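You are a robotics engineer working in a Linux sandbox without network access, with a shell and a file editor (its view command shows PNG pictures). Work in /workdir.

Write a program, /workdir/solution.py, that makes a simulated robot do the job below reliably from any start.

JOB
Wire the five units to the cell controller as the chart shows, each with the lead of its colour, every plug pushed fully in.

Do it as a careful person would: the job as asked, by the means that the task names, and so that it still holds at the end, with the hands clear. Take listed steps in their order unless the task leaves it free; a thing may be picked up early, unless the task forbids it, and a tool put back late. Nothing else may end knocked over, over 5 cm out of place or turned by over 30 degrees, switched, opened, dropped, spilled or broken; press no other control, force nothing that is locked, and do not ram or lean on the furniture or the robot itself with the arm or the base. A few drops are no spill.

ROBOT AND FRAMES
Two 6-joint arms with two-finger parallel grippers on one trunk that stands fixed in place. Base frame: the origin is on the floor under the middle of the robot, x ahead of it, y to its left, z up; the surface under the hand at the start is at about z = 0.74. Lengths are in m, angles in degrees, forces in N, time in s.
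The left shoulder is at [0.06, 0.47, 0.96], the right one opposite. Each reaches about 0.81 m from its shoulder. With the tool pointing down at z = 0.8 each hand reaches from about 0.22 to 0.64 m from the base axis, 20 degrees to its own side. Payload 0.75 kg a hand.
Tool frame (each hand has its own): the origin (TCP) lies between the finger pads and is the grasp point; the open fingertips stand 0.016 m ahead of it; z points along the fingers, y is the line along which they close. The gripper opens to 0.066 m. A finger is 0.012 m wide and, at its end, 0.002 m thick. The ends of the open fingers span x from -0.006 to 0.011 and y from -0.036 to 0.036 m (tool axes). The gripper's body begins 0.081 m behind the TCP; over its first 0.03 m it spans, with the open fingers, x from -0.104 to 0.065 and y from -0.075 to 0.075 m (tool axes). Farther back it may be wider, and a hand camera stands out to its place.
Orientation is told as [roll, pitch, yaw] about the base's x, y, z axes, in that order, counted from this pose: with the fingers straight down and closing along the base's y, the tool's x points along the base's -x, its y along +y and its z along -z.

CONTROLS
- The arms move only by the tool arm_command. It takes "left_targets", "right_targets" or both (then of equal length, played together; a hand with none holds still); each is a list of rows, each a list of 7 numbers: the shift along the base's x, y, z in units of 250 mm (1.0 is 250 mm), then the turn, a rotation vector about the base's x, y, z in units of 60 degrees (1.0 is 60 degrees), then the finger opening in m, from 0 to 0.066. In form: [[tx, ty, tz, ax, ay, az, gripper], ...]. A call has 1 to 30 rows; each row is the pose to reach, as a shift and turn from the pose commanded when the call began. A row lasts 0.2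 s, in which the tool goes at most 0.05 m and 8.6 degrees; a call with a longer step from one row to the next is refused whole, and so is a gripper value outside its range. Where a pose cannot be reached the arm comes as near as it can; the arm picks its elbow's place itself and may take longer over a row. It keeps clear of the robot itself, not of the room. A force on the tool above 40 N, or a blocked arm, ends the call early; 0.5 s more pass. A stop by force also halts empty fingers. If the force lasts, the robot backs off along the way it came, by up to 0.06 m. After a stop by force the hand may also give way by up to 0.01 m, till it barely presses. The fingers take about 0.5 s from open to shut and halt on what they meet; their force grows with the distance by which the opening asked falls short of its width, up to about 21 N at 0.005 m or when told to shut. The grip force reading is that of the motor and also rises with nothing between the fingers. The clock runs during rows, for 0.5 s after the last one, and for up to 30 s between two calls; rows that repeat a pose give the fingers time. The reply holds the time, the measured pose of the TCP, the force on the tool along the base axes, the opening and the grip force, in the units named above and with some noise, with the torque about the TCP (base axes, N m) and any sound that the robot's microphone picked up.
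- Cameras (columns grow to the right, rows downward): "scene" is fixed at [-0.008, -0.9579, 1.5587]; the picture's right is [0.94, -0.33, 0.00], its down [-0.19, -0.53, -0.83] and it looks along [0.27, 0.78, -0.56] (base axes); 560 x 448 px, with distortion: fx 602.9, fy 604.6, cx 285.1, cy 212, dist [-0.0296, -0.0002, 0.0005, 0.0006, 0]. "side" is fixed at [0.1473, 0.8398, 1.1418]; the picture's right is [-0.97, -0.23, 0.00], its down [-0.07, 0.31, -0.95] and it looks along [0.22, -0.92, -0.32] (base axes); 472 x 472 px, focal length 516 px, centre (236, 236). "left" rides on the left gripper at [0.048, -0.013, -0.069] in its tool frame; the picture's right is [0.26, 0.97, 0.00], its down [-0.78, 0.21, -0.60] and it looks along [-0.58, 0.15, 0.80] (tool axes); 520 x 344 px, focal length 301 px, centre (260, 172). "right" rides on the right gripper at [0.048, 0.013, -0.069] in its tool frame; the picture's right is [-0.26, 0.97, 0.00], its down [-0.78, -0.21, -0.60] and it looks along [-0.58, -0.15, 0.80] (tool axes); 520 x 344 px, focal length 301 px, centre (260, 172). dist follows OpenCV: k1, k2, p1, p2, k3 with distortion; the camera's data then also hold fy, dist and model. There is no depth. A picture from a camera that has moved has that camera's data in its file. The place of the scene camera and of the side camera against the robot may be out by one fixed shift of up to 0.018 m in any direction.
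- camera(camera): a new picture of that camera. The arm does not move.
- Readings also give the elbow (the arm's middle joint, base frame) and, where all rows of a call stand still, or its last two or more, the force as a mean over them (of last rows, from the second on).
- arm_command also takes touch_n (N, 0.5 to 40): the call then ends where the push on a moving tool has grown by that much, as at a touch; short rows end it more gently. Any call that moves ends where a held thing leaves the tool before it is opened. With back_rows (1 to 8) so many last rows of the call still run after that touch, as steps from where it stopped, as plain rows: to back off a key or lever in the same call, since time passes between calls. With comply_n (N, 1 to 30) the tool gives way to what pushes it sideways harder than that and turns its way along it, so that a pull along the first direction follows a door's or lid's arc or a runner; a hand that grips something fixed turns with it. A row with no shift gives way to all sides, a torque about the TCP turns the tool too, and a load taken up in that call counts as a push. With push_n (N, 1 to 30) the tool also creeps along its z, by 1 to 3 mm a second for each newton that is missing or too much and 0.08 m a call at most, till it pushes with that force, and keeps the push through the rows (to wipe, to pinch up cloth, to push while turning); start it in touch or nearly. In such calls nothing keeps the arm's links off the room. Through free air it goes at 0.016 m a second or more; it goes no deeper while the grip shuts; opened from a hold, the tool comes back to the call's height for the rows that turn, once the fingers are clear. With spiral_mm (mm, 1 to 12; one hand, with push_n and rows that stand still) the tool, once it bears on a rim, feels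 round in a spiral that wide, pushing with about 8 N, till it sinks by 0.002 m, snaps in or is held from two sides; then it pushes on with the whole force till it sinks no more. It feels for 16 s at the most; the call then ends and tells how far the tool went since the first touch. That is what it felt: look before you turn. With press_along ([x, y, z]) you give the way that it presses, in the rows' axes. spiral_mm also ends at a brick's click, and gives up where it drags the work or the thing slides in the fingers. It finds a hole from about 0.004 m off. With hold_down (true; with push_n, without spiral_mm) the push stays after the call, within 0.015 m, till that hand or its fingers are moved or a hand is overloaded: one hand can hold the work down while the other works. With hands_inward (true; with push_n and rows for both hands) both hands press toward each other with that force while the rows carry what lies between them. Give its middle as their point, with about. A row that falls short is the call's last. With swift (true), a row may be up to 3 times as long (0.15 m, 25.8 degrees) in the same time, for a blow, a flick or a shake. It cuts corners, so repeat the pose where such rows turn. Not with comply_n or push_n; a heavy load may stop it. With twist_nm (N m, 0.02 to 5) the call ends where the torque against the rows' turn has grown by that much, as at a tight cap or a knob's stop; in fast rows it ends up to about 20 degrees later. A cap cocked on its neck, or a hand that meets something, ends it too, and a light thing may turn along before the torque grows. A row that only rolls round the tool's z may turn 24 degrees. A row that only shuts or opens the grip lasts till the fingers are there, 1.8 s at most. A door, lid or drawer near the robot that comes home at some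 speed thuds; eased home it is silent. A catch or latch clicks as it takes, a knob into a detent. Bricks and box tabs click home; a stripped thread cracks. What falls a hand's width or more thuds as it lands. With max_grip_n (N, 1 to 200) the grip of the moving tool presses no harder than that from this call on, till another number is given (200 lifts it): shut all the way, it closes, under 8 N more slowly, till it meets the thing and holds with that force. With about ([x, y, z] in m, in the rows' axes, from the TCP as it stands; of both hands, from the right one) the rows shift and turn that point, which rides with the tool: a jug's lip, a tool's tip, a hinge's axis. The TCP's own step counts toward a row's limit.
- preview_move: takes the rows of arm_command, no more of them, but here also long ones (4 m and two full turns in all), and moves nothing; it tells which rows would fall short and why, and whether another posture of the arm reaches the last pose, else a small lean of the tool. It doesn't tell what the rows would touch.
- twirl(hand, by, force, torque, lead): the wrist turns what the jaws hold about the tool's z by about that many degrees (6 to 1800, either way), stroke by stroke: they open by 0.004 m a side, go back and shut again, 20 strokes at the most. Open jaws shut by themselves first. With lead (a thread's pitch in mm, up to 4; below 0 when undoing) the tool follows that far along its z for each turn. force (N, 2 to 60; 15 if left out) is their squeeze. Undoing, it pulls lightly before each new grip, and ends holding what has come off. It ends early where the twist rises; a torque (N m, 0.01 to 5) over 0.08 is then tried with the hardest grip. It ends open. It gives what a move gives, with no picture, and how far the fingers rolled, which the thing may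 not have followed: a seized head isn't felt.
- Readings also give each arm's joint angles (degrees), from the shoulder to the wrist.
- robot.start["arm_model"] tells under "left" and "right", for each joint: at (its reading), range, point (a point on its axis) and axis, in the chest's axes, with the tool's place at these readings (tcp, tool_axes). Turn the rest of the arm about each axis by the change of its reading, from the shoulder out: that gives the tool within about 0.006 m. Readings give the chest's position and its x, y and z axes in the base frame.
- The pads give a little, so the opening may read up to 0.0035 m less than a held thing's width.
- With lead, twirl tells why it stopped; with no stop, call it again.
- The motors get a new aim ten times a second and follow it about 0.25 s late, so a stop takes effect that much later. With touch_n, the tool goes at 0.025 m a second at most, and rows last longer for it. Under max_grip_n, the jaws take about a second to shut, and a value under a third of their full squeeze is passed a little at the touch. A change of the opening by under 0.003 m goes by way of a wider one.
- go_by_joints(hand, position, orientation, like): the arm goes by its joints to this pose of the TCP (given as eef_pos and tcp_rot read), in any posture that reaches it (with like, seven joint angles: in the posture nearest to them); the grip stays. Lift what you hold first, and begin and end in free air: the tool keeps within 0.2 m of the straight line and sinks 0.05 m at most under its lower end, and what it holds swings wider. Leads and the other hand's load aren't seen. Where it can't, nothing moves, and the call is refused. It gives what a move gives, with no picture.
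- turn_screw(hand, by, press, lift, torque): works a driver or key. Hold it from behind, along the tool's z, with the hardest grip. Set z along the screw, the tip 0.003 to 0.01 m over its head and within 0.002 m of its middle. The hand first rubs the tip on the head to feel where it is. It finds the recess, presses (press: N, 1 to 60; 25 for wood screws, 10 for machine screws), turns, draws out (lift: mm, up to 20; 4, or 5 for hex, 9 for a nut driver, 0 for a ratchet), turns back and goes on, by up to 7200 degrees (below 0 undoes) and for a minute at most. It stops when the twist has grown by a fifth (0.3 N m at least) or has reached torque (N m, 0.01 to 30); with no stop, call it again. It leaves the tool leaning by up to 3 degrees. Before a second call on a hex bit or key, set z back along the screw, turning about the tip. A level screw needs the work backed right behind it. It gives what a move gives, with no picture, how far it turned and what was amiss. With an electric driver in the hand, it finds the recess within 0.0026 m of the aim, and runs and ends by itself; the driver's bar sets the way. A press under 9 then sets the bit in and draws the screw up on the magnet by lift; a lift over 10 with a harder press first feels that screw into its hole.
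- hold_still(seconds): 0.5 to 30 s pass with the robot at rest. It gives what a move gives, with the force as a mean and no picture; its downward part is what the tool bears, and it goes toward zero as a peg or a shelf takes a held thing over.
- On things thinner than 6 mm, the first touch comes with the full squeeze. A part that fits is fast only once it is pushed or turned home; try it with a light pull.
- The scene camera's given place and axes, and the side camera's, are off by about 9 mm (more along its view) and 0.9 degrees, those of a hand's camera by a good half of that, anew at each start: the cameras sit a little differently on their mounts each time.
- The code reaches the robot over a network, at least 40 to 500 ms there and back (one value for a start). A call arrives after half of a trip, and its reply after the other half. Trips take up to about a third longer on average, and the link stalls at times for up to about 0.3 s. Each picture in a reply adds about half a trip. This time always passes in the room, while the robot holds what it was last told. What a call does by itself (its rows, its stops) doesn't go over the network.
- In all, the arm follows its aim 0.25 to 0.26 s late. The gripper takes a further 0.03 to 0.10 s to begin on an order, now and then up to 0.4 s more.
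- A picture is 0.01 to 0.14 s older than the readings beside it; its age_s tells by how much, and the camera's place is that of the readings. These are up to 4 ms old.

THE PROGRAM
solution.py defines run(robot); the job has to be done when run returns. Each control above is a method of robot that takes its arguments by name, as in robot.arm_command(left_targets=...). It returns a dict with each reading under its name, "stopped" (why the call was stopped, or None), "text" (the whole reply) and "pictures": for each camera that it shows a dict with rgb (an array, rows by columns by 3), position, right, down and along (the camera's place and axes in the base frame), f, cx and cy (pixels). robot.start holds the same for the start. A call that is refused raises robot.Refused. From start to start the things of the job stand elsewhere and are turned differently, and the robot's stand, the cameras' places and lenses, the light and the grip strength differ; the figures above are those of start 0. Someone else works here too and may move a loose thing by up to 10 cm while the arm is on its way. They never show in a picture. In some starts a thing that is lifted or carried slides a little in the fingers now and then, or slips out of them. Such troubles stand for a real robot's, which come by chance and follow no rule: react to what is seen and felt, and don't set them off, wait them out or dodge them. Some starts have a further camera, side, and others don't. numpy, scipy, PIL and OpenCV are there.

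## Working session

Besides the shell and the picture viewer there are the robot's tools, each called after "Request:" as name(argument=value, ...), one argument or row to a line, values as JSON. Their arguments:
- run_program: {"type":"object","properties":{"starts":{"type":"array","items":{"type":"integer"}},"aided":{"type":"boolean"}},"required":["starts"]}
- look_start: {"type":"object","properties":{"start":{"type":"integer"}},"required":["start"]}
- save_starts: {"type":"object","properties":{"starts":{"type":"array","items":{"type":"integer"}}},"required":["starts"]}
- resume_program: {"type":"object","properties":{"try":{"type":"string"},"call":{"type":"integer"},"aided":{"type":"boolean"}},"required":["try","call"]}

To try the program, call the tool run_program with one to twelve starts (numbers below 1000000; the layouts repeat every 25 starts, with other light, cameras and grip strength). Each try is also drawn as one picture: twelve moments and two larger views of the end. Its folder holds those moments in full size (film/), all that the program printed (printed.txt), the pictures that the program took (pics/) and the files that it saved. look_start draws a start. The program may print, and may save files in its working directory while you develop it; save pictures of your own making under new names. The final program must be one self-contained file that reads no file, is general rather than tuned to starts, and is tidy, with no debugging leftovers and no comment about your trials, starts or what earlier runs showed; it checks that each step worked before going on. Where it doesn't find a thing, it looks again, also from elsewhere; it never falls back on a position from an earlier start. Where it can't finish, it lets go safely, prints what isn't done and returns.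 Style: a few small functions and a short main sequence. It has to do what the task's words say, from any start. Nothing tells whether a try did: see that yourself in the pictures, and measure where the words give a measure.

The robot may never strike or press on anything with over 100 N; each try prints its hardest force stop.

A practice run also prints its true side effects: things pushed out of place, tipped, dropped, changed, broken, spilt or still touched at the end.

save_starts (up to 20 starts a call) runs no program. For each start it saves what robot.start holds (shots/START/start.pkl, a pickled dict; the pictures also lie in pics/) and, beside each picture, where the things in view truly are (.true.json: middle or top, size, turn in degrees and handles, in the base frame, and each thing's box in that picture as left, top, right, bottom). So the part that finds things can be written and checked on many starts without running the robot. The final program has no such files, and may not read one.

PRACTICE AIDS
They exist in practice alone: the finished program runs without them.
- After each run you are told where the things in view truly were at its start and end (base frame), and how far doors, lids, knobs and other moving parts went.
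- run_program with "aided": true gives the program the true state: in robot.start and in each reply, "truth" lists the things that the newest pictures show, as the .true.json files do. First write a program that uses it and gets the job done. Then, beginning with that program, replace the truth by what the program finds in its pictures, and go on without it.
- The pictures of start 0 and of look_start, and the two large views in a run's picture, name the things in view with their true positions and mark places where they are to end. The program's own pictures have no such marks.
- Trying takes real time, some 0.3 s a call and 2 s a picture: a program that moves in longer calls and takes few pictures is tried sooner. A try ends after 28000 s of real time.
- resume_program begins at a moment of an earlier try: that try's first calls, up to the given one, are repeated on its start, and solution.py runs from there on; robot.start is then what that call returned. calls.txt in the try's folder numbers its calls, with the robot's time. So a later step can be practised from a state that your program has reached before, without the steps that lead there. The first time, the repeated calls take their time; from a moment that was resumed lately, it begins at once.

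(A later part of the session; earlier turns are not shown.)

```bash
cd /workdir && cat src/g_job.py
```

```text
# ---------------------------------------------------------------- looking

# Places of the left hand's camera in the base frame; the right hand's are opposite.
HIGH_EYE, FRONT_EYE, CHART_EYE = (0.28, 0.25, 1.13), (0.28, 0.17, 1.0), (0.26, 0.12, 1.12)
SWEEP = [(-0.09, y) for y in (0.2, -0.2, 0.05, -0.33, 0.33, -0.05)]
SWEEP += [(x, y) for x in (-0.22, -0.03) for y in (0.08, -0.08, 0.3, -0.3)]
SOCKET_VIEWS = (0.27, 0.075, -0.075, -0.275)
# The opening of fingers that hold a plug: at least, and at most by its faces or by its edges.
LEAST_WIDTH, FLAT_WIDTH, EDGE_WIDTH = 0.012, 0.0156, 0.0214
BESIDE_LEAD = 0.035


class Loose:
    """A plug that was seen lying on the table; only a close look gives it the full score of 1."""

    def __init__(self, colour, plug, score, fresh=True):
        self.colour, self.plug, self.score, self.fresh = colour, plug, score, fresh


class Cell:
    """The two arms, what the chart asks for, and where the plugs and leads are."""

    def __init__(self, robot):
        self.sounds = []
        self.arms = [Arm(robot, name, self.sounds) for name in ("left", "right")]
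        self.wiring, self.plan, self.ways = {}, None, {}
        self.loose, self.leads, self.drawn_out = [], [], set()
        # Moves that come first: a socket, the socket beside whose plug its own is laid, and how far to the left.
        self.untwists = []
        # How well a sighting has to score, and the places where a close look found no plug.
        self.least_score, self.mistaken = 0.45, []
        # For each plugged socket: its plug's pose, how that was brought in, and how deep it is.
        self.filled, self.used, self.depths = {}, {}, {}
        # A socket is listed each time its plug was moved, a step with it failed, or it was pushed again.
        self.moved, self.failed, self.pushed = [], [], []

    def empty(self, colour=None):
        """The sockets that still want a plug, from left to right."""
        sockets = [name for name in self.wiring if name not in self.filled and colour in (None, self.wiring[name])]
        return sorted(sockets, key=lambda name: -SOCKETS[name])

    def not_home(self):
        """How many plugs sit loosely in their sockets: each snaps as it goes home and pops as it comes out."""
        return len(self.filled) - self.sounds.count("snap") + self.sounds.count("pop")

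    def doubtful(self):
        """The sockets whose plugs should get another push, the likeliest to stand out first."""
        depths = {name: self.depths[name] + 0.002 * self.pushed.count(name) for name in self.filled}
        enough = PIN_LENGTH + 0.001 if self.not_home() > 0 else HOME_DEPTH
        return sorted((name for name in depths if depths[name] < enough), key=depths.get)

    def ends(self, *more):
        """The loose plug, also from those given, for each empty socket; a lead's left plug goes to its left socket."""
        items = sorted({*self.loose, *more}, key=lambda item: -item.plug[1, 3])
        return {socket: item for colour in COLOURS
                for socket, item in zip(self.empty(colour), [item for item in items if item.colour == colour])}

    def nearer_arm(self, y):
        return self.arms[0 if y + self.arms[0].state[1] > 0 else 1]

    def look(self, arm):
        """A picture from an arm's camera, which also updates that arm's calibration."""
        view = arm.view()
        for plug in self.filled.values():
            hide_plug(view, plug)
        arm.locate(view, [name for name in SOCKETS if name not in self.filled])
        return view

    def ways_into(self, socket):
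        """Each arm and grasp that can plug this socket, as (cost, arm, pitch, roll)."""
        if socket not in self.ways:
            ways = [(*best_roll(arm, socket, pitch), arm, pitch) for arm in self.arms for pitch in PITCHES]
            self.ways[socket] = [(cost, arm, pitch, roll) for cost, roll, arm, pitch in ways if cost < np.inf]
        return self.ways[socket]

    def best_way(self, plug, socket):
        """The easiest way to bring a lying plug straight into a socket."""
        ways = [(cost + pick_cost(arm, plug, pitch, self.filled), arm, pitch, roll)
                for cost, arm, pitch, roll in self.ways_into(socket)]
        return min(ways, key=lambda way: way[0])


def travel(arm, goal, last=(0, 0, 0)):
    """Go to a pose by way of the free room in front of the equipment, ending with the given step."""
    ends = [arm.tool(), shifted(goal, -np.array(last))]
    start, end = (shifted(end, (min(-0.075 - end[0, 3], 0), 0, max(0.085 - end[2, 3], 0))) for end in ends)
    if not arm.move(start, *arm.way_round(start, end), end, ends[1], goal, pace=0.04):
        raise Trouble("the arm was stopped on its way")


def look_from(arm, eye, target, above):
    arm.opening = WIDE
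    travel(arm, aimed(arm, eye, np.array(target), above))


def raise_arm(arm):
    """Bring an arm high up on its own side, unless it is there."""
    if norm(arm.in_base(arm.tool() @ arm.mount) * (1, arm.side, 1) - HIGH_EYE) > 0.04:
        look_from(arm, HIGH_EYE, (-0.09, 0.2 * arm.side, 0), 14 * DEG)


def make_room(cell, arm):
    raise_arm(cell.arms[arm is cell.arms[0]])


def sockets_agree(view, count, reach):
    """Whether so many sockets, of both the units and the controller, show just where they are expected."""
    seen = {name for name in SOCKETS if find_socket(view, name, reach) is not None}
    return bool(len(seen) >= count and seen & set(UNITS) and seen & set(PORTS))


def first_fit(arm, y):
    """Calibrate an arm afresh from a view of the sockets near y; True if it worked."""
    arm.state, arm.cover = FIRST_GUESS.copy(), np.diag(FIRST_DOUBT ** 2)
    look_from(arm, FRONT_EYE, (0, y, SOCKET_HEIGHT), 17 * DEG)
    view = arm.view()
    x, y, yaw = guess_bench(view)
    for dx, dy in block([0, 0.025, -0.025], [0, 0.025, -0.025, 0.05, -0.05], [0])[:, :2]:
        arm.state = FIRST_GUESS + np.r_[x + dx, y + dy, 0, yaw, np.zeros(12)]
        arm.cover, arm.looked_from = np.diag(FIRST_DOUBT ** 2), arm.tool()
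        arm.locate(view, SOCKETS)
        if sockets_agree(view, 5, 0.001):
            return True
    return False


def find_equipment(arm):
    """Calibrate an arm from near by, and go on in short steps up to its high place."""
    for y in (0.1, 0.02, 0.16, -0.05, 0.06, 0.22):
        if first_fit(arm, y * arm.side):
            agreed = 0
            for share in (1 / 4, 1 / 3, 1 / 2, 1):
                high = aimed(arm, HIGH_EYE, np.array([-0.03, 0.2 * arm.side, 0]), 14 * DEG)
                arm.move(shifted(arm.tool(), share * gap(high, arm.tool())))
                view = arm.view()
                arm.locate(view, SOCKETS)
                agreed += sockets_agree(view, 3, 0.002)
            if agreed >= 2:
                return
    raise Trouble("the equipment was not found")


def read_chart(cell):
    """Look at the chart, with either hand and turning to its middle, till all its lines are plain."""
    target = (0.2, -cell.arms[0].state[1], 0.13)
    for arm in cell.arms[::-1] * 3:
        make_room(cell, arm)
        look_from(arm, CHART_EYE, target, 17 * DEG)
        view = arm.view()
        sheet = find_chart(view)
        wiring = chart_wiring(view, sheet)
        if wiring:
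            return wiring
        target = apply(sheet, (0, 0, 0.145))
    raise Trouble("the chart could not be read")


def note_plugs(cell, view):
    """Keep the loose plugs and the leads that a picture shows."""
    def trust(item):
        shows = sample(view.clear, view.pixels(apply(item.plug, PLUG_PARTS[0]))).min() > 0.99
        return item.score + (0.15 if item.fresh else -0.4 * shows)

    for colour in COLOURS:
        cell.leads.append((colour, lead_points(view, colour)))
        known = [item for item in cell.loose if item.colour == colour]
        cell.loose = [item for item in cell.loose if item.colour != colour]
        for plug, score in lying_plugs(view, colour, cell.least_score) if cell.empty(colour) else []:
            score -= 0.12 * sum(norm(gap(other, plug)[:3]) < 0.015 for other in cell.mistaken)
            same = [item for item in known if norm(gap(item.plug, plug)[:3]) < 0.02]
            if score > cell.least_score and not any(item.fresh and item.score > score for item in same):
                known = [item for item in known if item not in same] + [Loose(colour, plug, score)]
        cell.loose += sorted(known, key=trust, reverse=True)[:len(cell.empty(colour))]


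def look_over(cell, x, y):
    arm = cell.nearer_arm(y)
    make_room(cell, arm)
    look_from(arm, HIGH_EYE, (x, y, 0), 14 * DEG)
    view = cell.look(arm)
    note_plugs(cell, view)
    return view


def twist_of(cell, leads, y):
    """The half turns that two leads near y make about each other; None if their crossings are too tight to tell."""
    target = (-0.28, y)
    for _ in range(3):
        view = look_over(cell, *target)
        found = list(crossings(view, *leads))
        places = [place for place, _, _ in found]
        if not found or sample(cv2.erode(view.clear, np.ones((21, 21))), view.pixels(places)).min() > 0.99:
            break
        target = np.mean(places, 0)[:2]
    unclear = [place for place, _, plain in found if plain < 0.85]
    return None if any(norm(a - b) < 0.03 for a, b in pairwise(unclear)) else sum(way for _, way, _ in found)


def count_twists(cell):
    """The twist of each two neighbouring leads, by their sockets: the left lead's two, then the right lead's."""
    for x, y in SWEEP:
        if len(cell.loose) < len(cell.empty()):
            look_over(cell, x, y)
    plugs, twists = {name: item.plug for name, item in cell.ends().items()}, {}
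    leads = [cell.empty(colour) for colour in COLOURS if {*cell.empty(colour)} <= set(plugs)]
    for left, right in pairwise(sorted(leads, key=lambda names: -sum(plugs[name][1, 3] for name in names))):
        ys = plugs[left[1]][1, 3], plugs[right[0]][1, 3]
        if ys[0] - ys[1] < 0.16:
            pair = [(cell.wiring[names[0]], [plugs[name] for name in names]) for names in (left[::-1], right)]
            twists[*left, *right] = twist_of(cell, pair, np.mean(ys))
    return twists


def untwisting(cell, sockets, twist):
    """The moves that free two leads: their nearest plugs are carried over each other, after making room for that."""
    way = int(np.sign(twist))
    far, near, other, _ = sockets[::way]
    ys, tails = ({name: way * apply(item.plug, (x, 0, 0))[1] for name, item in cell.ends().items()} for x in (0, -0.1))
    near_over, other_over = (near, other, way * BESIDE_LEAD), (other, near, way * BESIDE_LEAD)
    if abs(twist) == 1:
        return [(far, near, way * (ys[other] - ys[near] + 2.5 * BESIDE_LEAD)), near_over]
    hemmed_in = any(ys[far] < ys[name] and max(ys[name], tails[name]) < ys[far] + 0.08 for name in ys)
    return [near_over if hemmed_in or abs(twist) > 2 else (far, near, way * 3.5 * BESIDE_LEAD), other_over, near_over]


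def plan_move(cell, plugs):
    """As Plan.next_move, but linked leads are freed first."""
    while cell.untwists and {*cell.untwists[0][:2]} <= set(plugs):
        socket, other, offset = cell.untwists[0]
        apart = abs(gap(plugs[socket], plugs[other])[1])
        has_room = cell.wiring[socket] == cell.wiring[other] and apart > abs(offset) - LEEWAY
        if not (cell.moved or has_room):
            return socket, plugs[other][1, 3] + offset
        cell.untwists, cell.moved = cell.untwists[1:], []
    cell.untwists = []
    cell.plan = cell.plan or best_plan(cell.wiring, plugs, -cell.arms[0].state[1])
    return cell.plan.next_move(plugs, cell.moved)


def next_job(cell):
    """Look over the table till the plug that is to be moved next has just been seen."""
    sweep, cell.leads = list(SWEEP), []
    for item in cell.loose:
        item.fresh = item.score == 1
    for _ in range(2 * len(SWEEP)):
        if len(cell.loose) < len(cell.empty()) and sweep:
            look_over(cell, *sweep.pop(0))
            continue
        ends = cell.ends()
        if not ends:
            break
        least = min(cell.failed.count(name) // 6 for name in ends)
        plugs = {name: item.plug for name, item in ends.items() if cell.failed.count(name) // 6 == least}
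        socket, stop = plan_move(cell, plugs)
        if ends[socket].fresh:
            return ends[socket], socket, stop
        cell.loose.remove(ends[socket])
        look_over(cell, *plugs[socket][:2, 3])
    cell.least_score = max(cell.least_score - 0.05, 0.3)
    raise Trouble("no loose plug was found")


def see_lying(cell, view, colour, guess, reach):
    """Measure a lying plug anew, from close by."""
    plug, fit = track_lying(view, colour, guess, reach)
    if fit < 0.52:
        cell.mistaken.append(guess)
        raise Trouble(f"the {colour} plug is not where it was")
    return plug


def see_held(cell, arm, colour):
    """Measure how the plug sits in the fingers, leaving out a roll between them; gives the picture."""
    def track(roll):
        guess = arm.tool() @ arm.held @ pose(turn=(roll, 0, 0))
        plug, fit = track_plug(view, colour, guess, HELD_DOUBT, (0.005, 0, 0.005, 0, 15 * DEG, 0))
        return plug @ pose(turn=(-roll, 0, 0)), fit

    if not LEAST_WIDTH < arm.width < EDGE_WIDTH:
        raise Trouble(f"the {colour} plug is not held")
    view = cell.look(arm)
    view.clear[:] = 1
    rolls = [0] if arm.width < FLAT_WIDTH else np.radians([12, -12, 23, -23, 34, -34, 45])
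    plug, fit = max(map(track, rolls), key=lambda item: item[1])
    if fit < 0.45:
        raise Trouble(f"the {colour} plug sits badly in the fingers")
    arm.held = inv(arm.tool()) @ plug
    return view


def see_seated(cell, view, socket):
    """Note how deep a socket's plug is in, or that the socket is empty."""
    if find_socket(view, socket, 0.004) is not None:
        del cell.filled[socket]
        return
    guess = seat(socket, cell.used[socket][2])
    plug, fit = track_plug(view, cell.wiring[socket], guess, SEATED_DOUBT, (0.008, 0, 0, 30 * DEG, 0, 0))
    cell.depths[socket] = np.clip(tip_in(socket, plug)[0], 0.002, PIN_LENGTH) if fit > 0.5 else 0.008


def check_sockets(cell):
    """Look at every plugged socket, to find those whose plug has come out or stands out."""
    for y in SOCKET_VIEWS:
        sockets = [name for name in cell.filled if y == min(SOCKET_VIEWS, key=lambda at: abs(at - SOCKETS[name]))]
        if sockets:
            arm = cell.nearer_arm(y)
            make_room(cell, arm)
            look_from(arm, FRONT_EYE, (0, y, SOCKET_HEIGHT), 17 * DEG)
            view = arm.show_plugs(cell.look(arm))
            for name in sockets:
                see_seated(cell, view, name)


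# ---------------------------------------------------------------- handling

# For one attempt after the other: where the shut fingers come down over a plug, where they
# then grip it, and their opening on the way there. A snug one passes inside a lead beside the plug.
GRASPS = [((0, 0, 0.017), (0, 0, 0), OPEN), ((0, 0.004, 0.016), (0, 0, 0.003), SNUG),
< truncated lines 321-412 >
...(Loose(item.colour, plug, 1))
        raise Trouble(f"the {item.colour} plug hangs nose down")
    if not right_way_round(view, item.colour, plug):
        cell.loose.append(Loose(item.colour, levelled(end_for_end(plug)), 1))
        raise Trouble(f"the {item.colour} plug lies the other way round")
    if choosy and leads_at(view, item.colour, plug, ON_TOP).mean() > 0.08 and arm.in_base(plug)[0] > BODY_FRONT + 0.15:
        pull_back(cell, Loose(item.colour, levelled(plug), 1), 2 * TOO_HARD)
        raise Trouble(f"another lead lay across the {item.colour} plug")
    return plug


def caught_lead(cell, arm, colour, strict):
    """Whether another lead has come up with the held plug: on top of it, or staying beside it as the hand moves."""
    def leads_seen():
        view = arm.show_plugs(see_held(cell, arm, colour))
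        plug = arm.tool() @ arm.held
        plain = before_table(view, *apply(plug, BESIDE).T[::2])
        return leads_at(view, colour, plug, ON_TOP), leads_at(view, colour, plug, BESIDE) * plain

    top, beside = leads_seen()
    for step in ((0, 0.025, 0.02), (0, -0.05, 0.005)):
        if top.mean() > 0.1 or beside.mean() < 0.05 or not strict:
            return top.mean() > 0.1
        arm.move(shifted(arm.tool(), step))
        beside = np.minimum(beside, leads_seen()[1])
    return beside.mean() > 0.05


def pick(cell, arm, item, pitch, attempt):
    """Take a lying plug up, and no other lead with it.

    The fingers come down shut and open just over the plug, which parts the leads
    above it, and the plug is drawn back from under those on its pin before it is lifted.
    """
    over, shift, opening = GRASPS[attempt % len(GRASPS)]
    plug = approach(cell, arm, item, pitch, attempt < 2)
    arm.grip(0.001)
    arm.move(plug @ pose(over) @ pose((0, 0, plug[2, 3] - PLUG_HALF)) @ grasp(pitch), pace=0.01)
    arm.grip(OPEN)
    seen = see_lying(cell, cell.look(arm), item.colour, plug, 0.006)
    plug, on_edge = upright(seen), abs(seen[2, 1]) > 0.15
    hand = plug @ pose(shift) @ grasp(pitch)
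    if opening == SNUG and not on_edge:
        arm.settle(shifted(hand, (0, 0, 0.013)), 0.0008)
        arm.grip(opening)
    if not close_on(arm, plug, hand, EDGE_WIDTH if on_edge else FLAT_WIDTH):
        let_go(arm, OPEN)
        raise Trouble(f"the {item.colour} plug could not be gripped")
    move_plug(arm, plug @ pose((-0.016, 0, 0.002)), plug @ pose((-0.016, 0, 0.035)), pace=0.012)
    if caught_lead(cell, arm, item.colour, attempt < 5):
        lay_down(cell, arm, item.colour, levelled(plug) @ pose((0, 0.012 * (-1) ** attempt, 0)))
        raise Trouble(f"another lead was caught with the {item.colour} plug")


def lift_taut(cell, arm, colour):
    """Raise the held plug till its lead is nearly taut, unless that is plugged in or out of reach."""
    mates = [item.plug for item in cell.loose if item.colour == colour]
    for mate, y in product(mates, (arm.tool() @ arm.held)[1, 3] + arm.side * np.arange(0, 0.3, 0.03)):
        height = np.sqrt(max(TAUT_SPAN ** 2 - norm(mate[:2, 3] - (STOP_X, y)) ** 2, 0.01))
        top = flat_pose(STOP_X, y, height, 0) @ inv(arm.held)
        if arm.strain(top) < TOO_HARD:
            travel(arm, top)
            return


def draw_out(cell, arm, colour, y):
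    """Before a loose lead is first carried over others toward y, lift it.

    That draws it from under any lead that lies on it, which it would otherwise wrap and drag along.
    """
    start = (arm.tool() @ arm.held)[1, 3]
    others = [item.plug[1, 3] for item in cell.loose if item.colour != colour] + [SOCKETS[name] for name in cell.filled]
    if cell.plan and colour not in cell.drawn_out and any(min(start, y) < at < max(start, y) for at in others):
        cell.drawn_out.add(colour)
        lift_taut(cell, arm, colour)


def lay_down(cell, arm, colour, spot):
    """Lower the held plug onto the table and let go."""
    for height in (0.008, 0.0005):
        move_plug(arm, shifted(spot, (0, 0, height)), pace=0.008)
    let_go(arm)
    cell.loose.append(Loose(colour, spot, 0.5, fresh=False))


def set_down(cell, arm, colour, spot):
    """Carry the held plug to a spot on the table and lay it down."""
    travel(arm, shifted(spot, (0, 0, 0.03)) @ inv(arm.held), (0, 0, -0.015))
    see_held(cell, arm, colour)
    lay_down(cell, arm, colour, spot)


def spots_near(y):
    grid = block(np.arange(-0.21, -0.08, 0.02), y + np.arange(-0.14, 0.145, 0.014), np.radians([-25, 0, 25]))
    return [flat_pose(x, to, PLUG_HALF, yaw) for x, to, yaw in grid]


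def spots_beside(view, item, side):
    """Places along a lying plug and its lead, on one side of them."""
    line = [item.plug @ pose((x, 0, 0)) for x in (0.04, 0.02, 0)] + follow_lead(view, item.colour, item.plug, 10)[0]
    return [levelled(at) @ pose((0, side * offset, 0)) for at in line for offset in (0.022, 0.028, 0.035, 0.045)]


def free_spot(cell, arm, item, pitch, socket, y, spots=None):
    """A free place near y that this arm reaches and from which the plug can be brought into the socket."""
    plugs = [other.plug for other in cell.loose if other is not item]
    taken = np.vstack([points for colour, points in cell.leads if colour != item.colour]
                      + [apply(plug, PLUG_AND_TAIL) for plug in plugs])
    fences = [plug[1, 3] for plug in plugs] + [SOCKETS[name] for name in cell.empty(item.colour) if name != socket]
    leads = KDTree(taken[:, :2])
    taker = min(cell.ways_into(socket), key=lambda way: way[0])[1]
    lying = {name: end.plug for name, end in cell.ends(item).items()}

    @lru_cache
    def outlook(to):
        swaps = any((to - lying[name][1, 3]) * np.sign(SOCKETS[socket] - SOCKETS[name]) < 0.025
                    for name in cell.empty(item.colour) if name != socket and name in lying)
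        return 4 * swaps + (cell.plan.effort(lying | {socket: item.plug}, cell.moved, (socket, to)) if cell.plan else 0)

    def rough_cost(spot):
        x, to = spot[:2, 3]
        room = (abs(apply(inv(spot), taken)[:, :2]) - (0.028, 0.018)).max(1).min(initial=1)
        crosses = leads.query(np.linspace(item.plug[:2, 3], (x, to), 30))[0].min() < 0.004
        return ((max(0.012 - room, 0) / 0.008) ** 2 + 3 * crosses + arm.stretch(spot) + min(taker.stretch(spot), 3)
                + sum(lane_cost(spot, name) for name in cell.wiring if name != socket) + 2.5 * outlook(to)
                + 3 * sum(min(y, to) < fence < max(y, to) for fence in fences)
                + ((to - y) / 0.05) ** 2 + ((x - item.plug[0, 3]) / 0.15) ** 2 + (yaw_of(spot) / (40 * DEG)) ** 2)

    spots = [spot for spot in spots or spots_near(y)
             if arm.in_base(spot)[0] > BODY_FRONT + 0.09 and spot[0, 3] < -0.06 and abs(spot[1, 3]) < TABLE_HALF]
    return min(sorted(spots, key=rough_cost)[:16], key=lambda spot: rough_cost(spot)
               + pick_cost(arm, spot, pitch, cell.filled) + min(cell.best_way(spot, socket)[0], 2 * TOO_HARD))


def best_pick(cell, item, goal):
    """The arm and pitch that take a lying plug to a goal most easily; if none can, its lead is drawn back."""
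    ways = [(pick_cost(arm, item.plug, pitch, cell.filled) + arm.stretch(goal), arm, pitch)
            for arm in cell.arms for pitch in (*PITCHES, *STEEP_PITCHES)]
    cost, arm, pitch = min(ways, key=lambda way: way[0])
    if cost == np.inf:
        pull_back(cell, item)
        raise Trouble(f"the {item.colour} plug was out of reach")
    return arm, pitch


def loosen(cell, item):
    """Lift a lead by a plug and lay it back, which opens its tight crossings."""
    arm, pitch = best_pick(cell, item, item.plug)
    pick(cell, arm, item, pitch, 0)
    lift_taut(cell, arm, item.colour)
    set_down(cell, arm, item.colour, item.plug)


def put_aside(cell, item, socket, y):
    """Move a plug to a free place near y."""
    goal = flat_pose(STOP_X, y, PLUG_HALF, 0)
    arm, pitch = best_pick(cell, item, goal)
    make_room(cell, arm)
    look_from(arm, HIGH_EYE, goal[:3, 3], 14 * DEG)
    view = cell.look(arm)
    cell.leads += [(colour, lead_points(view, colour)) for colour in COLOURS]
    spots = [spot for _, other, offset in cell.untwists[:1] if cell.wiring[other] != item.colour
             for spot in spots_beside(view, cell.ends()[other], np.sign(offset))]
    spot = free_spot(cell, arm, item, pitch, socket, y, spots)
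    pick(cell, arm, item, pitch, cell.failed.count(socket))
    draw_out(cell, arm, item.colour, y)
    set_down(cell, arm, item.colour, spot)


def enter(cell, arm, socket, roll, aim):
    """Line the held plug up by sight and feel for the hole; True if the pin went in."""
    def step(depth, above=0.0, push=None):
        plug = shifted(seat(socket, roll, depth), (0, aim[0], aim[1] + above))
        move_plug(arm, plug, pace=0.006 if push is None else 0.002, push=push)
        return tip_in(socket, arm.tool() @ arm.held)

    colour = cell.wiring[socket]
    step(-0.018, 0.003)
    see_held(cell, arm, colour)
    step(-0.011, 0.0015)
    step(-0.006, 0.0005)
    see_held(cell, arm, colour)
    if norm(step(-0.002)[1:] - aim) < 0.0012:
        step(0.005, push=3)
        see_held(cell, arm, colour)
        if tip_in(socket, arm.tool() @ arm.held)[0] > 0.0026:
            return True
    step(-0.012)
    step(-0.028, 0.005)
    return False


def push_home(cell, arm, socket, roll):
    """Push harder step by step till the plug snaps in, then by as much of a step as the force allows, and let go."""
    before = cell.not_home()
    for index in range(len(PUSHES)):
        snapped = cell.not_home() < max(before, 1) and index > 0
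        spared = snapped * ramp(norm(arm.force), 21, 37)
        goal, push = (1 - spared) * PUSHES[index] + spared * PUSHES[index - 1]
        depth = max(goal, cell.depths[socket] + MM * min(index + 1 - spared, 3))
        if not move_plug(arm, seat(socket, roll, depth), pace=0.002, push=push) or snapped:
            break
    let_go(arm)
    cell.depths[socket] = PIN_LENGTH if cell.not_home() < max(before, 1) else 0.004


def plug_in(cell, arm, socket, pitch, roll):
    """Bring the held plug before its socket, into it and home; False if it is still in the hand."""
    travel(arm, shifted(seat(socket, roll, -0.04), (0, 0, 0.008)) @ inv(arm.held), (0.015, 0, -0.008))
    see_held(cell, arm, cell.wiring[socket])
    if clearance(seat(socket, roll) @ inv(arm.held), EQUIPMENT) < 0:
        return False
    if not any(enter(cell, arm, socket, roll, aim) for aim in AIM_SHIFTS):
        return False
    cell.filled[socket], cell.used[socket], cell.depths[socket] = seat(socket, roll), (arm, pitch, roll), 0.0
    push_home(cell, arm, socket, roll)
    return True


def bring_in(cell, item, socket, arm, pitch, roll):
    """Take a lying plug into its socket; if it won't go in, lay it down before it."""
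    pick(cell, arm, item, pitch, cell.failed.count(socket))
    draw_out(cell, arm, item.colour, SOCKETS[socket])
    if not plug_in(cell, arm, socket, pitch, roll):
        set_down(cell, arm, item.colour, free_spot(cell, arm, item, pitch, socket, SOCKETS[socket]))
        raise Trouble(f"the {item.colour} plug did not go into {socket}")


def push_again(cell, socket):
    """Grip a plug that may stand out of its socket, and push it home."""
    cell.pushed.append(socket)
    arm, pitch, roll = cell.used[socket]
    make_room(cell, arm)
    arm.opening = NARROW
    travel(arm, seat(socket, roll) @ grasp(pitch) @ CLEAR_OF_PLUG, (0.008, 0, -0.012))
    see_seated(cell, arm.show_plugs(cell.look(arm)), socket)
    if socket in cell.filled:
        plug = seat(socket, roll, cell.depths[socket])
        if not close_on(arm, plug, plug @ grasp(pitch), EDGE_WIDTH):
            let_go(arm)
            raise Trouble(f"the plug in {socket} could not be gripped")
        push_home(cell, arm, socket, roll)


def wire_one(cell):
    """Take one loose plug into its socket, or a step toward that."""
    item, socket, stop = next_job(cell)
    cost, arm, pitch, roll = cell.best_way(item.plug, socket)
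    try:
        if cell.failed.count(socket) % 6 == 3:
            pull_back(cell, item)
            raise Trouble(f"the {item.colour} plug had to be moved by its lead")
        if stop is not None or cost > TOO_HARD:
            put_aside(cell, item, socket, (item.plug[1, 3] + SOCKETS[socket]) / 2 if stop is None else stop)
        else:
            bring_in(cell, item, socket, arm, pitch, roll)
    except Trouble:
        cell.failed.append(socket)
        raise
    cell.moved.append(socket)


def recover(cell):
    """Lay down what a hand still holds, and open it."""
    for arm in cell.arms:
        if arm.held is not None and arm.width > 0.008:
            plug = shifted(arm.tool() @ arm.held, (-0.02, 0, 0))
            spot = flat_pose(min(plug[0, 3], -0.1), plug[1, 3], PLUG_HALF, yaw_of(plug))
            move_plug(arm, plug, shifted(spot, (0, 0, 0.035)), shifted(spot, (0, 0, 0.002)), pace=0.008)
        if arm.held is not None:
            let_go(arm, OPEN)


def find_links(cell):
    """Linked leads would pull each other out of their sockets: plan the moves that free them."""
    twists = count_twists(cell)
    for sockets in [sockets for sockets in twists if twists[sockets] is None]:
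        with suppress(*FAULTS):
            loosen(cell, cell.ends()[sockets[0]])
        recover(cell)
        cell.loose = []
        twists = count_twists(cell)
    for sockets, twist in twists.items():
        if twist:
            moves = untwisting(cell, sockets, twist)
            cell.untwists = cell.untwists + moves if twist > 0 else moves + cell.untwists


def wire_all(cell):
    """Plug one socket after the other; look at them all after any pop, and when nothing is left to do."""
    pops_checked, all_checked = 0, False
    for _ in range(MOST_STEPS):
        try:
            if cell.sounds.count("pop") > pops_checked or not (cell.doubtful() or cell.empty() or all_checked):
                pops_checked = cell.sounds.count("pop")
                check_sockets(cell)
                all_checked = True
            elif cell.doubtful():
                all_checked = False
                push_again(cell, cell.doubtful()[0])
            elif cell.empty():
                all_checked = False
                wire_one(cell)
            else:
                break
        except FAULTS as trouble:
            print("Trying again:", trouble)
            recover(cell)
    unwired = cell.empty() + [name for name in cell.filled if cell.depths[name] < LOOSE_DEPTH]
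    if unwired:
        raise Trouble(f"no plug is fully in at {', '.join(unwired)}")


def run(robot):
    cell = Cell(robot)
    try:
        for arm in cell.arms:
            make_room(cell, arm)
            find_equipment(arm)
        cell.wiring = read_chart(cell)
        with suppress(*FAULTS):
            find_links(cell)
        wire_all(cell)
    except FAULTS as trouble:
        print("Not done:", trouble)
    for arm in cell.arms:
        with suppress(*FAULTS):
            raise_arm(arm)
```

```bash
cd /workdir && sed -n 150,260p runs/033_start409/calls.txt | tr '\n' ';'; ls runs/033_start409/pics | head -5; ls runs/033_start409/pics | wc -l; df -h /workdir | tail -1
```

```text
150 231.3 s arm_command;151 232.5 s arm_command;152 234.8 s arm_command;153 235.8 s arm_command;154 237.8 s arm_command;155 237.9 s camera;156 241.1 s arm_command;157 241.3 s camera;158 243.5 s arm_command;159 244.6 s arm_command;160 245.7 s arm_command;161 247.4 s arm_command;162 249.1 s arm_command;163 250.5 s arm_command;164 250.7 s camera;165 252.3 s arm_command;166 253.2 s arm_command;167 253.4 s camera;168 255.0 s arm_command;169 255.8 s arm_command;170 258.4 s arm_command;171 258.5 s camera;172 260.8 s arm_command;173 261.0 s camera;174 265.1 s arm_command;175 266.2 s arm_command;176 266.4 s camera;177 269.0 s arm_command;178 270.4 s arm_command;179 273.7 s arm_command;180 278.0 s arm_command;181 278.2 s camera;182 285.8 s arm_command;183 291.5 s arm_command;184 293.2 s arm_command;185 293.4 s camera;186 296.1 s arm_command;187 297.2 s arm_command;188 297.4 s camera;189 298.9 s arm_command;190 299.1 s camera;191 304.5 s arm_command;192 304.7 s camera;193 307.3 s arm_command;194 308.2 s arm_command;195 310.8 s arm_command;196 312.5 s arm_command;197 312.7 s camera;198 315.1 s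 arm_command;199 316.0 s arm_command;200 318.7 s arm_command;201 318.9 s camera;202 321.3 s arm_command;203 322.2 s arm_command;204 322.3 s camera;205 329.3 s arm_command;206 333.2 s arm_command;207 334.9 s arm_command;208 335.1 s camera;209 343.6 s arm_command;210 344.7 s arm_command;211 344.9 s camera;212 347.0 s arm_command;213 347.9 s arm_command;214 350.4 s arm_command;215 352.5 s arm_command;216 352.8 s camera;217 354.4 s arm_command;218 355.3 s arm_command;219 356.2 s arm_command;220 358.7 s arm_command;221 358.9 s camera;222 360.2 s arm_command;223 361.1 s arm_command;224 366.6 s arm_command;225 366.8 s camera;226 369.7 s arm_command;227 370.8 s arm_command;228 371.0 s camera;229 372.2 s arm_command;230 373.2 s arm_command;231 373.4 s camera;232 374.7 s arm_command;233 376.9 s arm_command;234 377.1 s camera;235 381.0 s arm_command;236 382.3 s arm_command;237 384.6 s arm_command;238 384.8 s camera;239 386.7 s arm_command;240 388.4 s arm_command;241 388.6 s camera;242 390.6 s arm_command;243 390.8 s camera;244 392.2 s arm_command;245 392.4 s camera;246 396.4 s arm_command;247 398.9 s arm_command;248 399.1 s camera;249 404.2 s arm_command;250 404.4 s camera;251 406.3 s arm_command;252 406.5 s camera;253 408.2 s arm_command;254 410.3 s arm_command;255 410.5 s camera;256 412.7 s arm_command;257 412.9 s camera;258 415.9 s arm_command;259 416.8 s arm_command;260 418.9 s arm_command;000_left.json
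000_left.png
000_right.json
000_right.png
000_scene.json
348
/dev/vda        252G  4.8G   77G   6% /
```

```bash
cd /workdir && sed -n 318,416p src/g_job.py; cat dev/log.py; cat tools/build.sh; ls runs/033_start409/pics | sed -n 120,200p | tr '\n' ' '; cat runs/033_start409/pics/$(ls runs/033_start409/pics | grep json | sed -n 70p)
```

```text
# For one attempt after the other: where the shut fingers come down over a plug, where they
# then grip it, and their opening on the way there. A snug one passes inside a lead beside the plug.
GRASPS = [((0, 0, 0.017), (0, 0, 0), OPEN), ((0, 0.004, 0.016), (0, 0, 0.003), SNUG),
          ((0, 0, 0.024), (0, 0, 0.0035), OPEN), ((0, -0.004, 0.015), (-0.006, 0, 0.003), SNUG),
          ((0, 0, 0.014), (0.002, 0, 0.0035), OPEN)]
AIM_SHIFTS = [(0, 0), (0, 0.0012), (0, -0.0012), (0.0012, 0), (-0.0012, 0), (0, 0.0024)]
# The depth aimed at and the force, for one push after the other.
PUSHES = np.array([(0.008, 6), (0.010, 9), (0.0115, 12), (0.0125, 15), (0.0135, 17)])
HOME_DEPTH, LOOSE_DEPTH, TAUT_SPAN, GENTLE_GRIP, MOST_STEPS = 0.0087, 0.0075, 0.40, 5, 60


def move_plug(arm, *plugs, **how):
    """Carry the held plug through these poses."""
    return arm.move(*[plug @ inv(arm.held) for plug in plugs], **how)


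def close_on(arm, plug, hand, widest=FLAT_WIDTH):
    """Come down on a plug and shut the fingers: gently, and hard only if they hold nothing else. True if so."""
    for above, blocked_at in ((0.006, 0.0105), (0, 0.006)):
        arm.move(shifted(hand, (0, 0, above)), pace=0.006)
        if arm.tool()[2, 3] > hand[2, 3] + blocked_at:
            return False
    if norm(gap(hand, arm.tool())[:3]) > 0.0018:
        arm.move(hand, pace=0.006)
    arm.grip(0.0, GENTLE_GRIP)
    if arm.width > widest:
        # The fingertips may be rubbing on the table.
        arm.move(shifted(arm.tool(), (0, 0, 0.002)), pace=0.006)
        arm.grip(0.0, 1.5 * GENTLE_GRIP)
    held = inv(arm.tool()) @ plug
    arm.held = pose(held[:3, 3] * (1, 0, 1), (0, np.arctan2(-held[2, 0], held[0, 0]), 0))
    if arm.width < widest:
        arm.grip(0.0)
    return LEAST_WIDTH < arm.width < widest


def let_go(arm, opening=NARROW):
    arm.move(arm.tool(), push=0)
    arm.grip(opening)
    arm.held = None
    arm.move(arm.tool() @ CLEAR_OF_PLUG, pace=0.012)


def pinches(cell, view, item):
    """The ways to pinch a lying plug's lead and draw it back, as (cost, arm, pitch, from where, to where)."""
    others = KDTree(np.vstack([lead_points(view, colour) for colour in COLOURS if colour != item.colour])[:, :2])
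    anchors = [plug for name, plug in cell.filled.items() if cell.wiring[name] == item.colour]
    spots, scores = follow_lead(view, item.colour, item.plug, 26)
    for index, spot in enumerate(spots[5:], 5):
        crowd = (max(0.02 - others.query(spot[:2, 3])[0], 0) / 0.005) ** 2
        missed = sum(norm(gap(other, spot)[:3]) < 0.015 for other in cell.mistaken)
        doubt = 15 * (scores[index] < 0.5) + 4 * missed + index / 5
        for arm, pitch in product(cell.arms, np.radians([0, 15, 30])):
            ahead = pose(spot[:3, 3])
            room = arm.in_base(ahead @ grasp(pitch) @ CLEAR_OF_PLUG @ arm.mount)[0] - BODY_FRONT
            for back in np.clip(room, 0, (0.12, 0.06)):
                goal = shifted(ahead, (-back, -0.05 * spot[1, 0], 0))
                crosses = others.query(np.linspace(spot, goal, 25)[:, :2, 3])[0].min() < 0.005
                if all(norm(gap(goal, anchor)[:3]) + 0.006 * index < LONGEST_SPAN for anchor in anchors):
                    cost = pick_cost(arm, spot, pitch, cell.filled) + pitch / (6 * DEG) + ((0.12 - back) / 0.04) ** 2
                    yield cost + crowd + doubt + 2 * TOO_HARD * crosses, arm, pitch, spot, goal


def pull_back(cell, item, limit=np.inf):
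    """Draw a plug that can't be gripped back over the table by its lead, which also turns its pin ahead."""
    ways = [way for way in pinches(cell, look_over(cell, *item.plug[:2, 3]), item) if way[0] < limit]
    if not ways:
        raise Trouble(f"the {item.colour} lead is out of reach")
    _, arm, pitch, spot, goal = min(ways, key=lambda way: way[0])
    make_room(cell, arm)
    arm.opening = PINCH
    travel(arm, spot @ grasp(pitch) @ pose((0, 0, -0.05)), (0, 0, -0.015))
    spot = onto_lead(cell.look(arm), item.colour, spot)
    start, end = (shifted(at @ grasp(pitch), (0, 0, 0.014)) for at in (spot, goal))
    arm.settle(start, 0.002)
    arm.move(shifted(spot @ grasp(pitch), (0, 0, -0.0018)), pace=0.004)
    arm.move(arm.tool(), push=0)
    arm.grip(0.0, 2 * GENTLE_GRIP)
    if 0.0007 < arm.width < 0.0048:
        arm.move(start, *arm.way_round(start, end), end, shifted(end, (0, 0, -0.012)), pace=0.012)
    else:
        cell.mistaken.append(spot)
    let_go(arm, PINCH)


def approach(cell, arm, item, pitch, choosy):
    """Bring the open hand over a lying plug, and measure the plug from there."""
    make_room(cell, arm)
    cell.loose.remove(item)
    arm.opening = OPEN
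    travel(arm, item.plug @ grasp(pitch) @ pose((0.012, 0, -0.055)), (0, 0, -0.015))
    view = cell.look(arm)
    plug = upright(see_lying(cell, view, item.colour, item.plug, 0.012))
    if dip_of(plug) > dip_of(item.plug) + 14 * DEG:
        cell.loose.append(Loose(item.colour, plug, 1))
        raise Trouble(f"the {item.colour} plug hangs nose down")
    if not right_way_round(view, item.colour, plug):
        cell.loose.append(Loose(item.colour, levelled(end_for_end(plug)), 1))
        raise Trouble(f"the {item.colour} plug lies the other way round")


# ---- development logging (not part of the final program)
import pickle, time, traceback
np.set_printoptions(precision=1, suppress=True, linewidth=200)
U = np.r_[[1000] * 3, [1 / DEG] * 3]
say = print
OUT = open('log.txt', 'w')
def print(*a):
    say(*a, file=OUT, flush=True)
    if not str(a[0]).startswith((' ', '==')): say('[%s]' % LAST.get('call'), *a)
LOG = {'views': [], 'moves': [], 'events': []}
LAST = {'t': [], 'time': 0}
def six(T): return gap(T, np.eye(4)) * U
def wrap(owner, name, after=None, before=None):
    f = owner[name] if isinstance(owner, dict) else getattr(owner, name)
    def g(*a, **k):
        b = before(*a, **k) if before else None
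        r = f(*a, **k)
        if after: after(r, b, *a, **k)
        return r
    owner.__setitem__(name, g) if isinstance(owner, dict) else setattr(owner, name, g)
G = globals()
def _view(v, b, arm):
    v.n = len(LOG['views'])
    LOG['views'].append(dict(n=v.n, arm=arm.name, call=LAST.get('call'), white=arm.white, camera=v.camera, mount=arm.mount, width=arm.width, held=arm.held,
                             focal=v.focal, centre=v.centre, seen=v.seen, plugs=[], state=arm.state, joints=arm.joints, truth=LAST['t']))
wrap(Arm, 'view', _view)
def _locate(r, b, arm, v, *a):
    LOG['views'][v.n].update(camera=v.camera, seen=v.seen, state=arm.state)
    print(' look', v.n, arm.name[0], 'call', LAST.get('call'), 'seen', len(v.seen), 'corr', gap(arm.tool(), arm.tool(b)) * U, 'w %.1f' % (arm.width * 1000))
wrap(Arm, 'locate', _locate, lambda arm, *a: arm.state.copy())
def _track(r, b, view, colour, guess, doubt, *a):
    kind = 'lying' if doubt is LYING_DOUBT else 'held' if doubt is HELD_DOUBT else 'seated'
    LOG['views'][view.n]['plugs'].append((colour, r[0], r[1], kind, guess))
    t = sorted((t for t in LAST['t'] if t['name'] == colour + ' plug'), key=lambda t: norm(np.array(t['centre'][:2]) - LAST['bench'][:2] - r[0][:2, 3]))
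    print('   ' + kind, colour, six(r[0]), 'tip', apply(r[0], (PIN_TIP, 0, 0)) * 1000, '%.2f' % r[1], 'd', six(inv(guess) @ r[0]), *([t[0]['centre'], t[0]['yaw'], t[0]['tilt']] if t else []))
def _tl(r, b, view, colour, guess, reach):
    LAST['quiet'] = False; _track(r, b, view, colour, guess, LYING_DOUBT)
wrap(G, 'track_plug', lambda *a: None if LAST.get('quiet') else _track(*a))
wrap(G, 'track_lying', _tl, lambda *a: LAST.update(quiet=True))
wrap(G, 'twist_of', lambda r, b, c, a, y: print('TWIST' if r != 0 or len(LOG['views']) - b > 1 else ' twist', r, len(LOG['views']) - 1, [x[0] for x in a], len(LOG['views']) - b), lambda *a: len(LOG['views']))
wrap(G, 'best_plan', lambda r, b, *a: print('== order', list(r.ends)))
wrap(G, 'next_job', lambda r, b, cell: print('== job', r[1], r[2], 'loose', *['%s(%d %d %d)' % (i.colour[:3], *six(i.plug)[[0, 1, 5]]) for i in cell.loose]))
wrap(G, 'check_sockets', lambda r, b, cell: print('CHECKED', cell.not_home(), cell.empty(), {k: round(float(v) * 1000, 1) for k, v in cell.depths.items()}))
def _lying(r, b, view, colour, least):
    LAST['quiet'] = False
    LOG['views'][view.n]['plugs'] += [(colour, p, s, 'survey', None) for p, s in r]
    if r: print('   survey', colour, *['(%d %d %d) %.2f' % (*six(p)[[0, 1, 5]], s) for p, s in r])
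wrap(G, 'lying_plugs', _lying, lambda *a: LAST.update(quiet=True))
def _move(r, b, arm, *goals, **k):
    print('     move', arm.name[0], '' if r else 'STOPPED', k.get('push', ''), gap(arm.tool(), goals[-1]) * U, 'q', (arm.joints[2:] / DEG).round(), 'F', arm.force)
    LOG['moves'].append(dict(arm=arm.name, q0=b[0], slack0=b[1], q=arm.joints, cmd=arm.solve(arm.command, arm.joints)[0], goal=arm.joints_for(goals[-1], arm.joints)[0], k=k, ok=r, F=arm.force, T=LAST['T'], n=len(goals)))
wrap(Arm, 'move', _move, lambda arm, *a, **k: (arm.joints, arm.slack))
def _read(r, b, arm, reply):
    LAST['T'] = reply[arm.name + '_ft_torque']; LAST['bench'] = arm.state[:2]; LAST['time'] = reply['t']
    if reply.get('stopped'): print('STOP', reply['stopped'])
    for k in reply:
        if 'sound' in k or 'heard' in k: print(' SOUND', k, reply[k]) if reply[k] == 'snap' else print('SOUND', reply[k])
wrap(Arm, 'read', _read)
def _grip(r, b, arm, o, f=''): print('     grip', o, f, 'w %.1f' % (arm.width * 1000))
wrap(Arm, 'grip', _grip)
def _say(name):
    def b(*a, **k):
        print('==', name, 't=%.0f' % LAST['time'], 'call', LAST.get('call'), *[x.name if isinstance(x, Arm) else (x.colour, six(x.plug)[[0, 1, 5]].round().tolist()) if isinstance(x, Loose) else six(x) if isinstance(x, np.ndarray) and x.shape == (4, 4) else round(x / DEG) if isinstance(x, float) else x for x in a if not isinstance(x, (Cell, np.ndarray)) or np.shape(x) == (4, 4)])
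    if name in G: wrap(G, name, None, b)
for _n in ('pick', 'plug_in', 'set_down', 'next_job', 'enter', 'push_home', 'recover', 'push_again', 'check_sockets', 'put_aside', 'read_chart', 'pull_back', 'lift_taut', 'loosen', 'first_fit', 'find_links'): _say(_n)
_tb = recover
def recover(cell):
    print('   ' + traceback.format_exc()[-600:].replace('\n', '\n   ')); _tb(cell)
_run = run
def run(robot):
    LAST['call'] = 0
    class Spy:
        start = robot.start; Refused = robot.Refused
        def __getattr__(self, name):
            def f(**k):
                r = getattr(robot, name)(**k); LAST['call'] += 1
                if name == 'camera':
                    LAST['t'] = r.get('truth') or []
                    if r.get('heard'): print('SOUND in camera', r['heard'])
                return r
            return f
    t0 = time.time()
    try: _run(Spy())
    finally:
        pickle.dump(LOG, open('log.pkl', 'wb')); OUT.close(); say('sim s', round(LAST['time']), 'calls', LAST['call'], 'real s', round(time.time() - t0), 'cpu', round(time.process_time()))
#!/bin/bash
# usage: build.sh [extra files]
cd /workdir; cat src/[a-y]_*.py "$@" > solution.py; python -m py_compile solution.py && wc -l solution.py
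213_left.png 218_right.json 218_right.png 221_left.json 221_left.png 223_left.json 223_left.png 226_left.json 226_left.png 231_right.json 231_right.png 235_left.json 235_left.png 239_left.json 239_left.png 243_right.json 243_right.png 247_left.json 247_left.png 252_right.json 252_right.png 257_left.json 257_left.png 262_left.json 262_left.png 265_left.json 265_left.png 268_left.json 268_left.png 271_left.json 271_left.png 275_right.json 275_right.png 279_left.json 279_left.png 281_left.json 281_left.png 283_left.json 283_left.png 286_right.json 286_right.png 288_left.json 288_left.png 290_left.json 290_left.png 294_right.json 294_right.png 296_left.json 296_left.png 300_right.json 300_right.png 303_left.json 303_left.png 306_left.json 306_left.png 309_left.json 309_left.png 313_left.json 313_left.png 316_left.json 316_left.png 320_right.json 320_right.png 323_left.json 323_left.png 328_left.json 328_left.png 332_right.json 332_right.png 335_left.json 335_left.png 339_right.json 339_right.png 342_left.json 342_left.png 346_left.json 346_left.png 350_left.json 350_left.png 355_left.json 355_left.png {"position": [0.2845, -0.242, 1.1233], "right": [0.0216, 0.9982, -0.0564], "down": [0.839, 0.0126, 0.5441], "along": [0.5438, -0.0591, -0.8371], "f": 301.2, "cx": 260.0, "cy": 172.0, "age_s": 0.047}
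```

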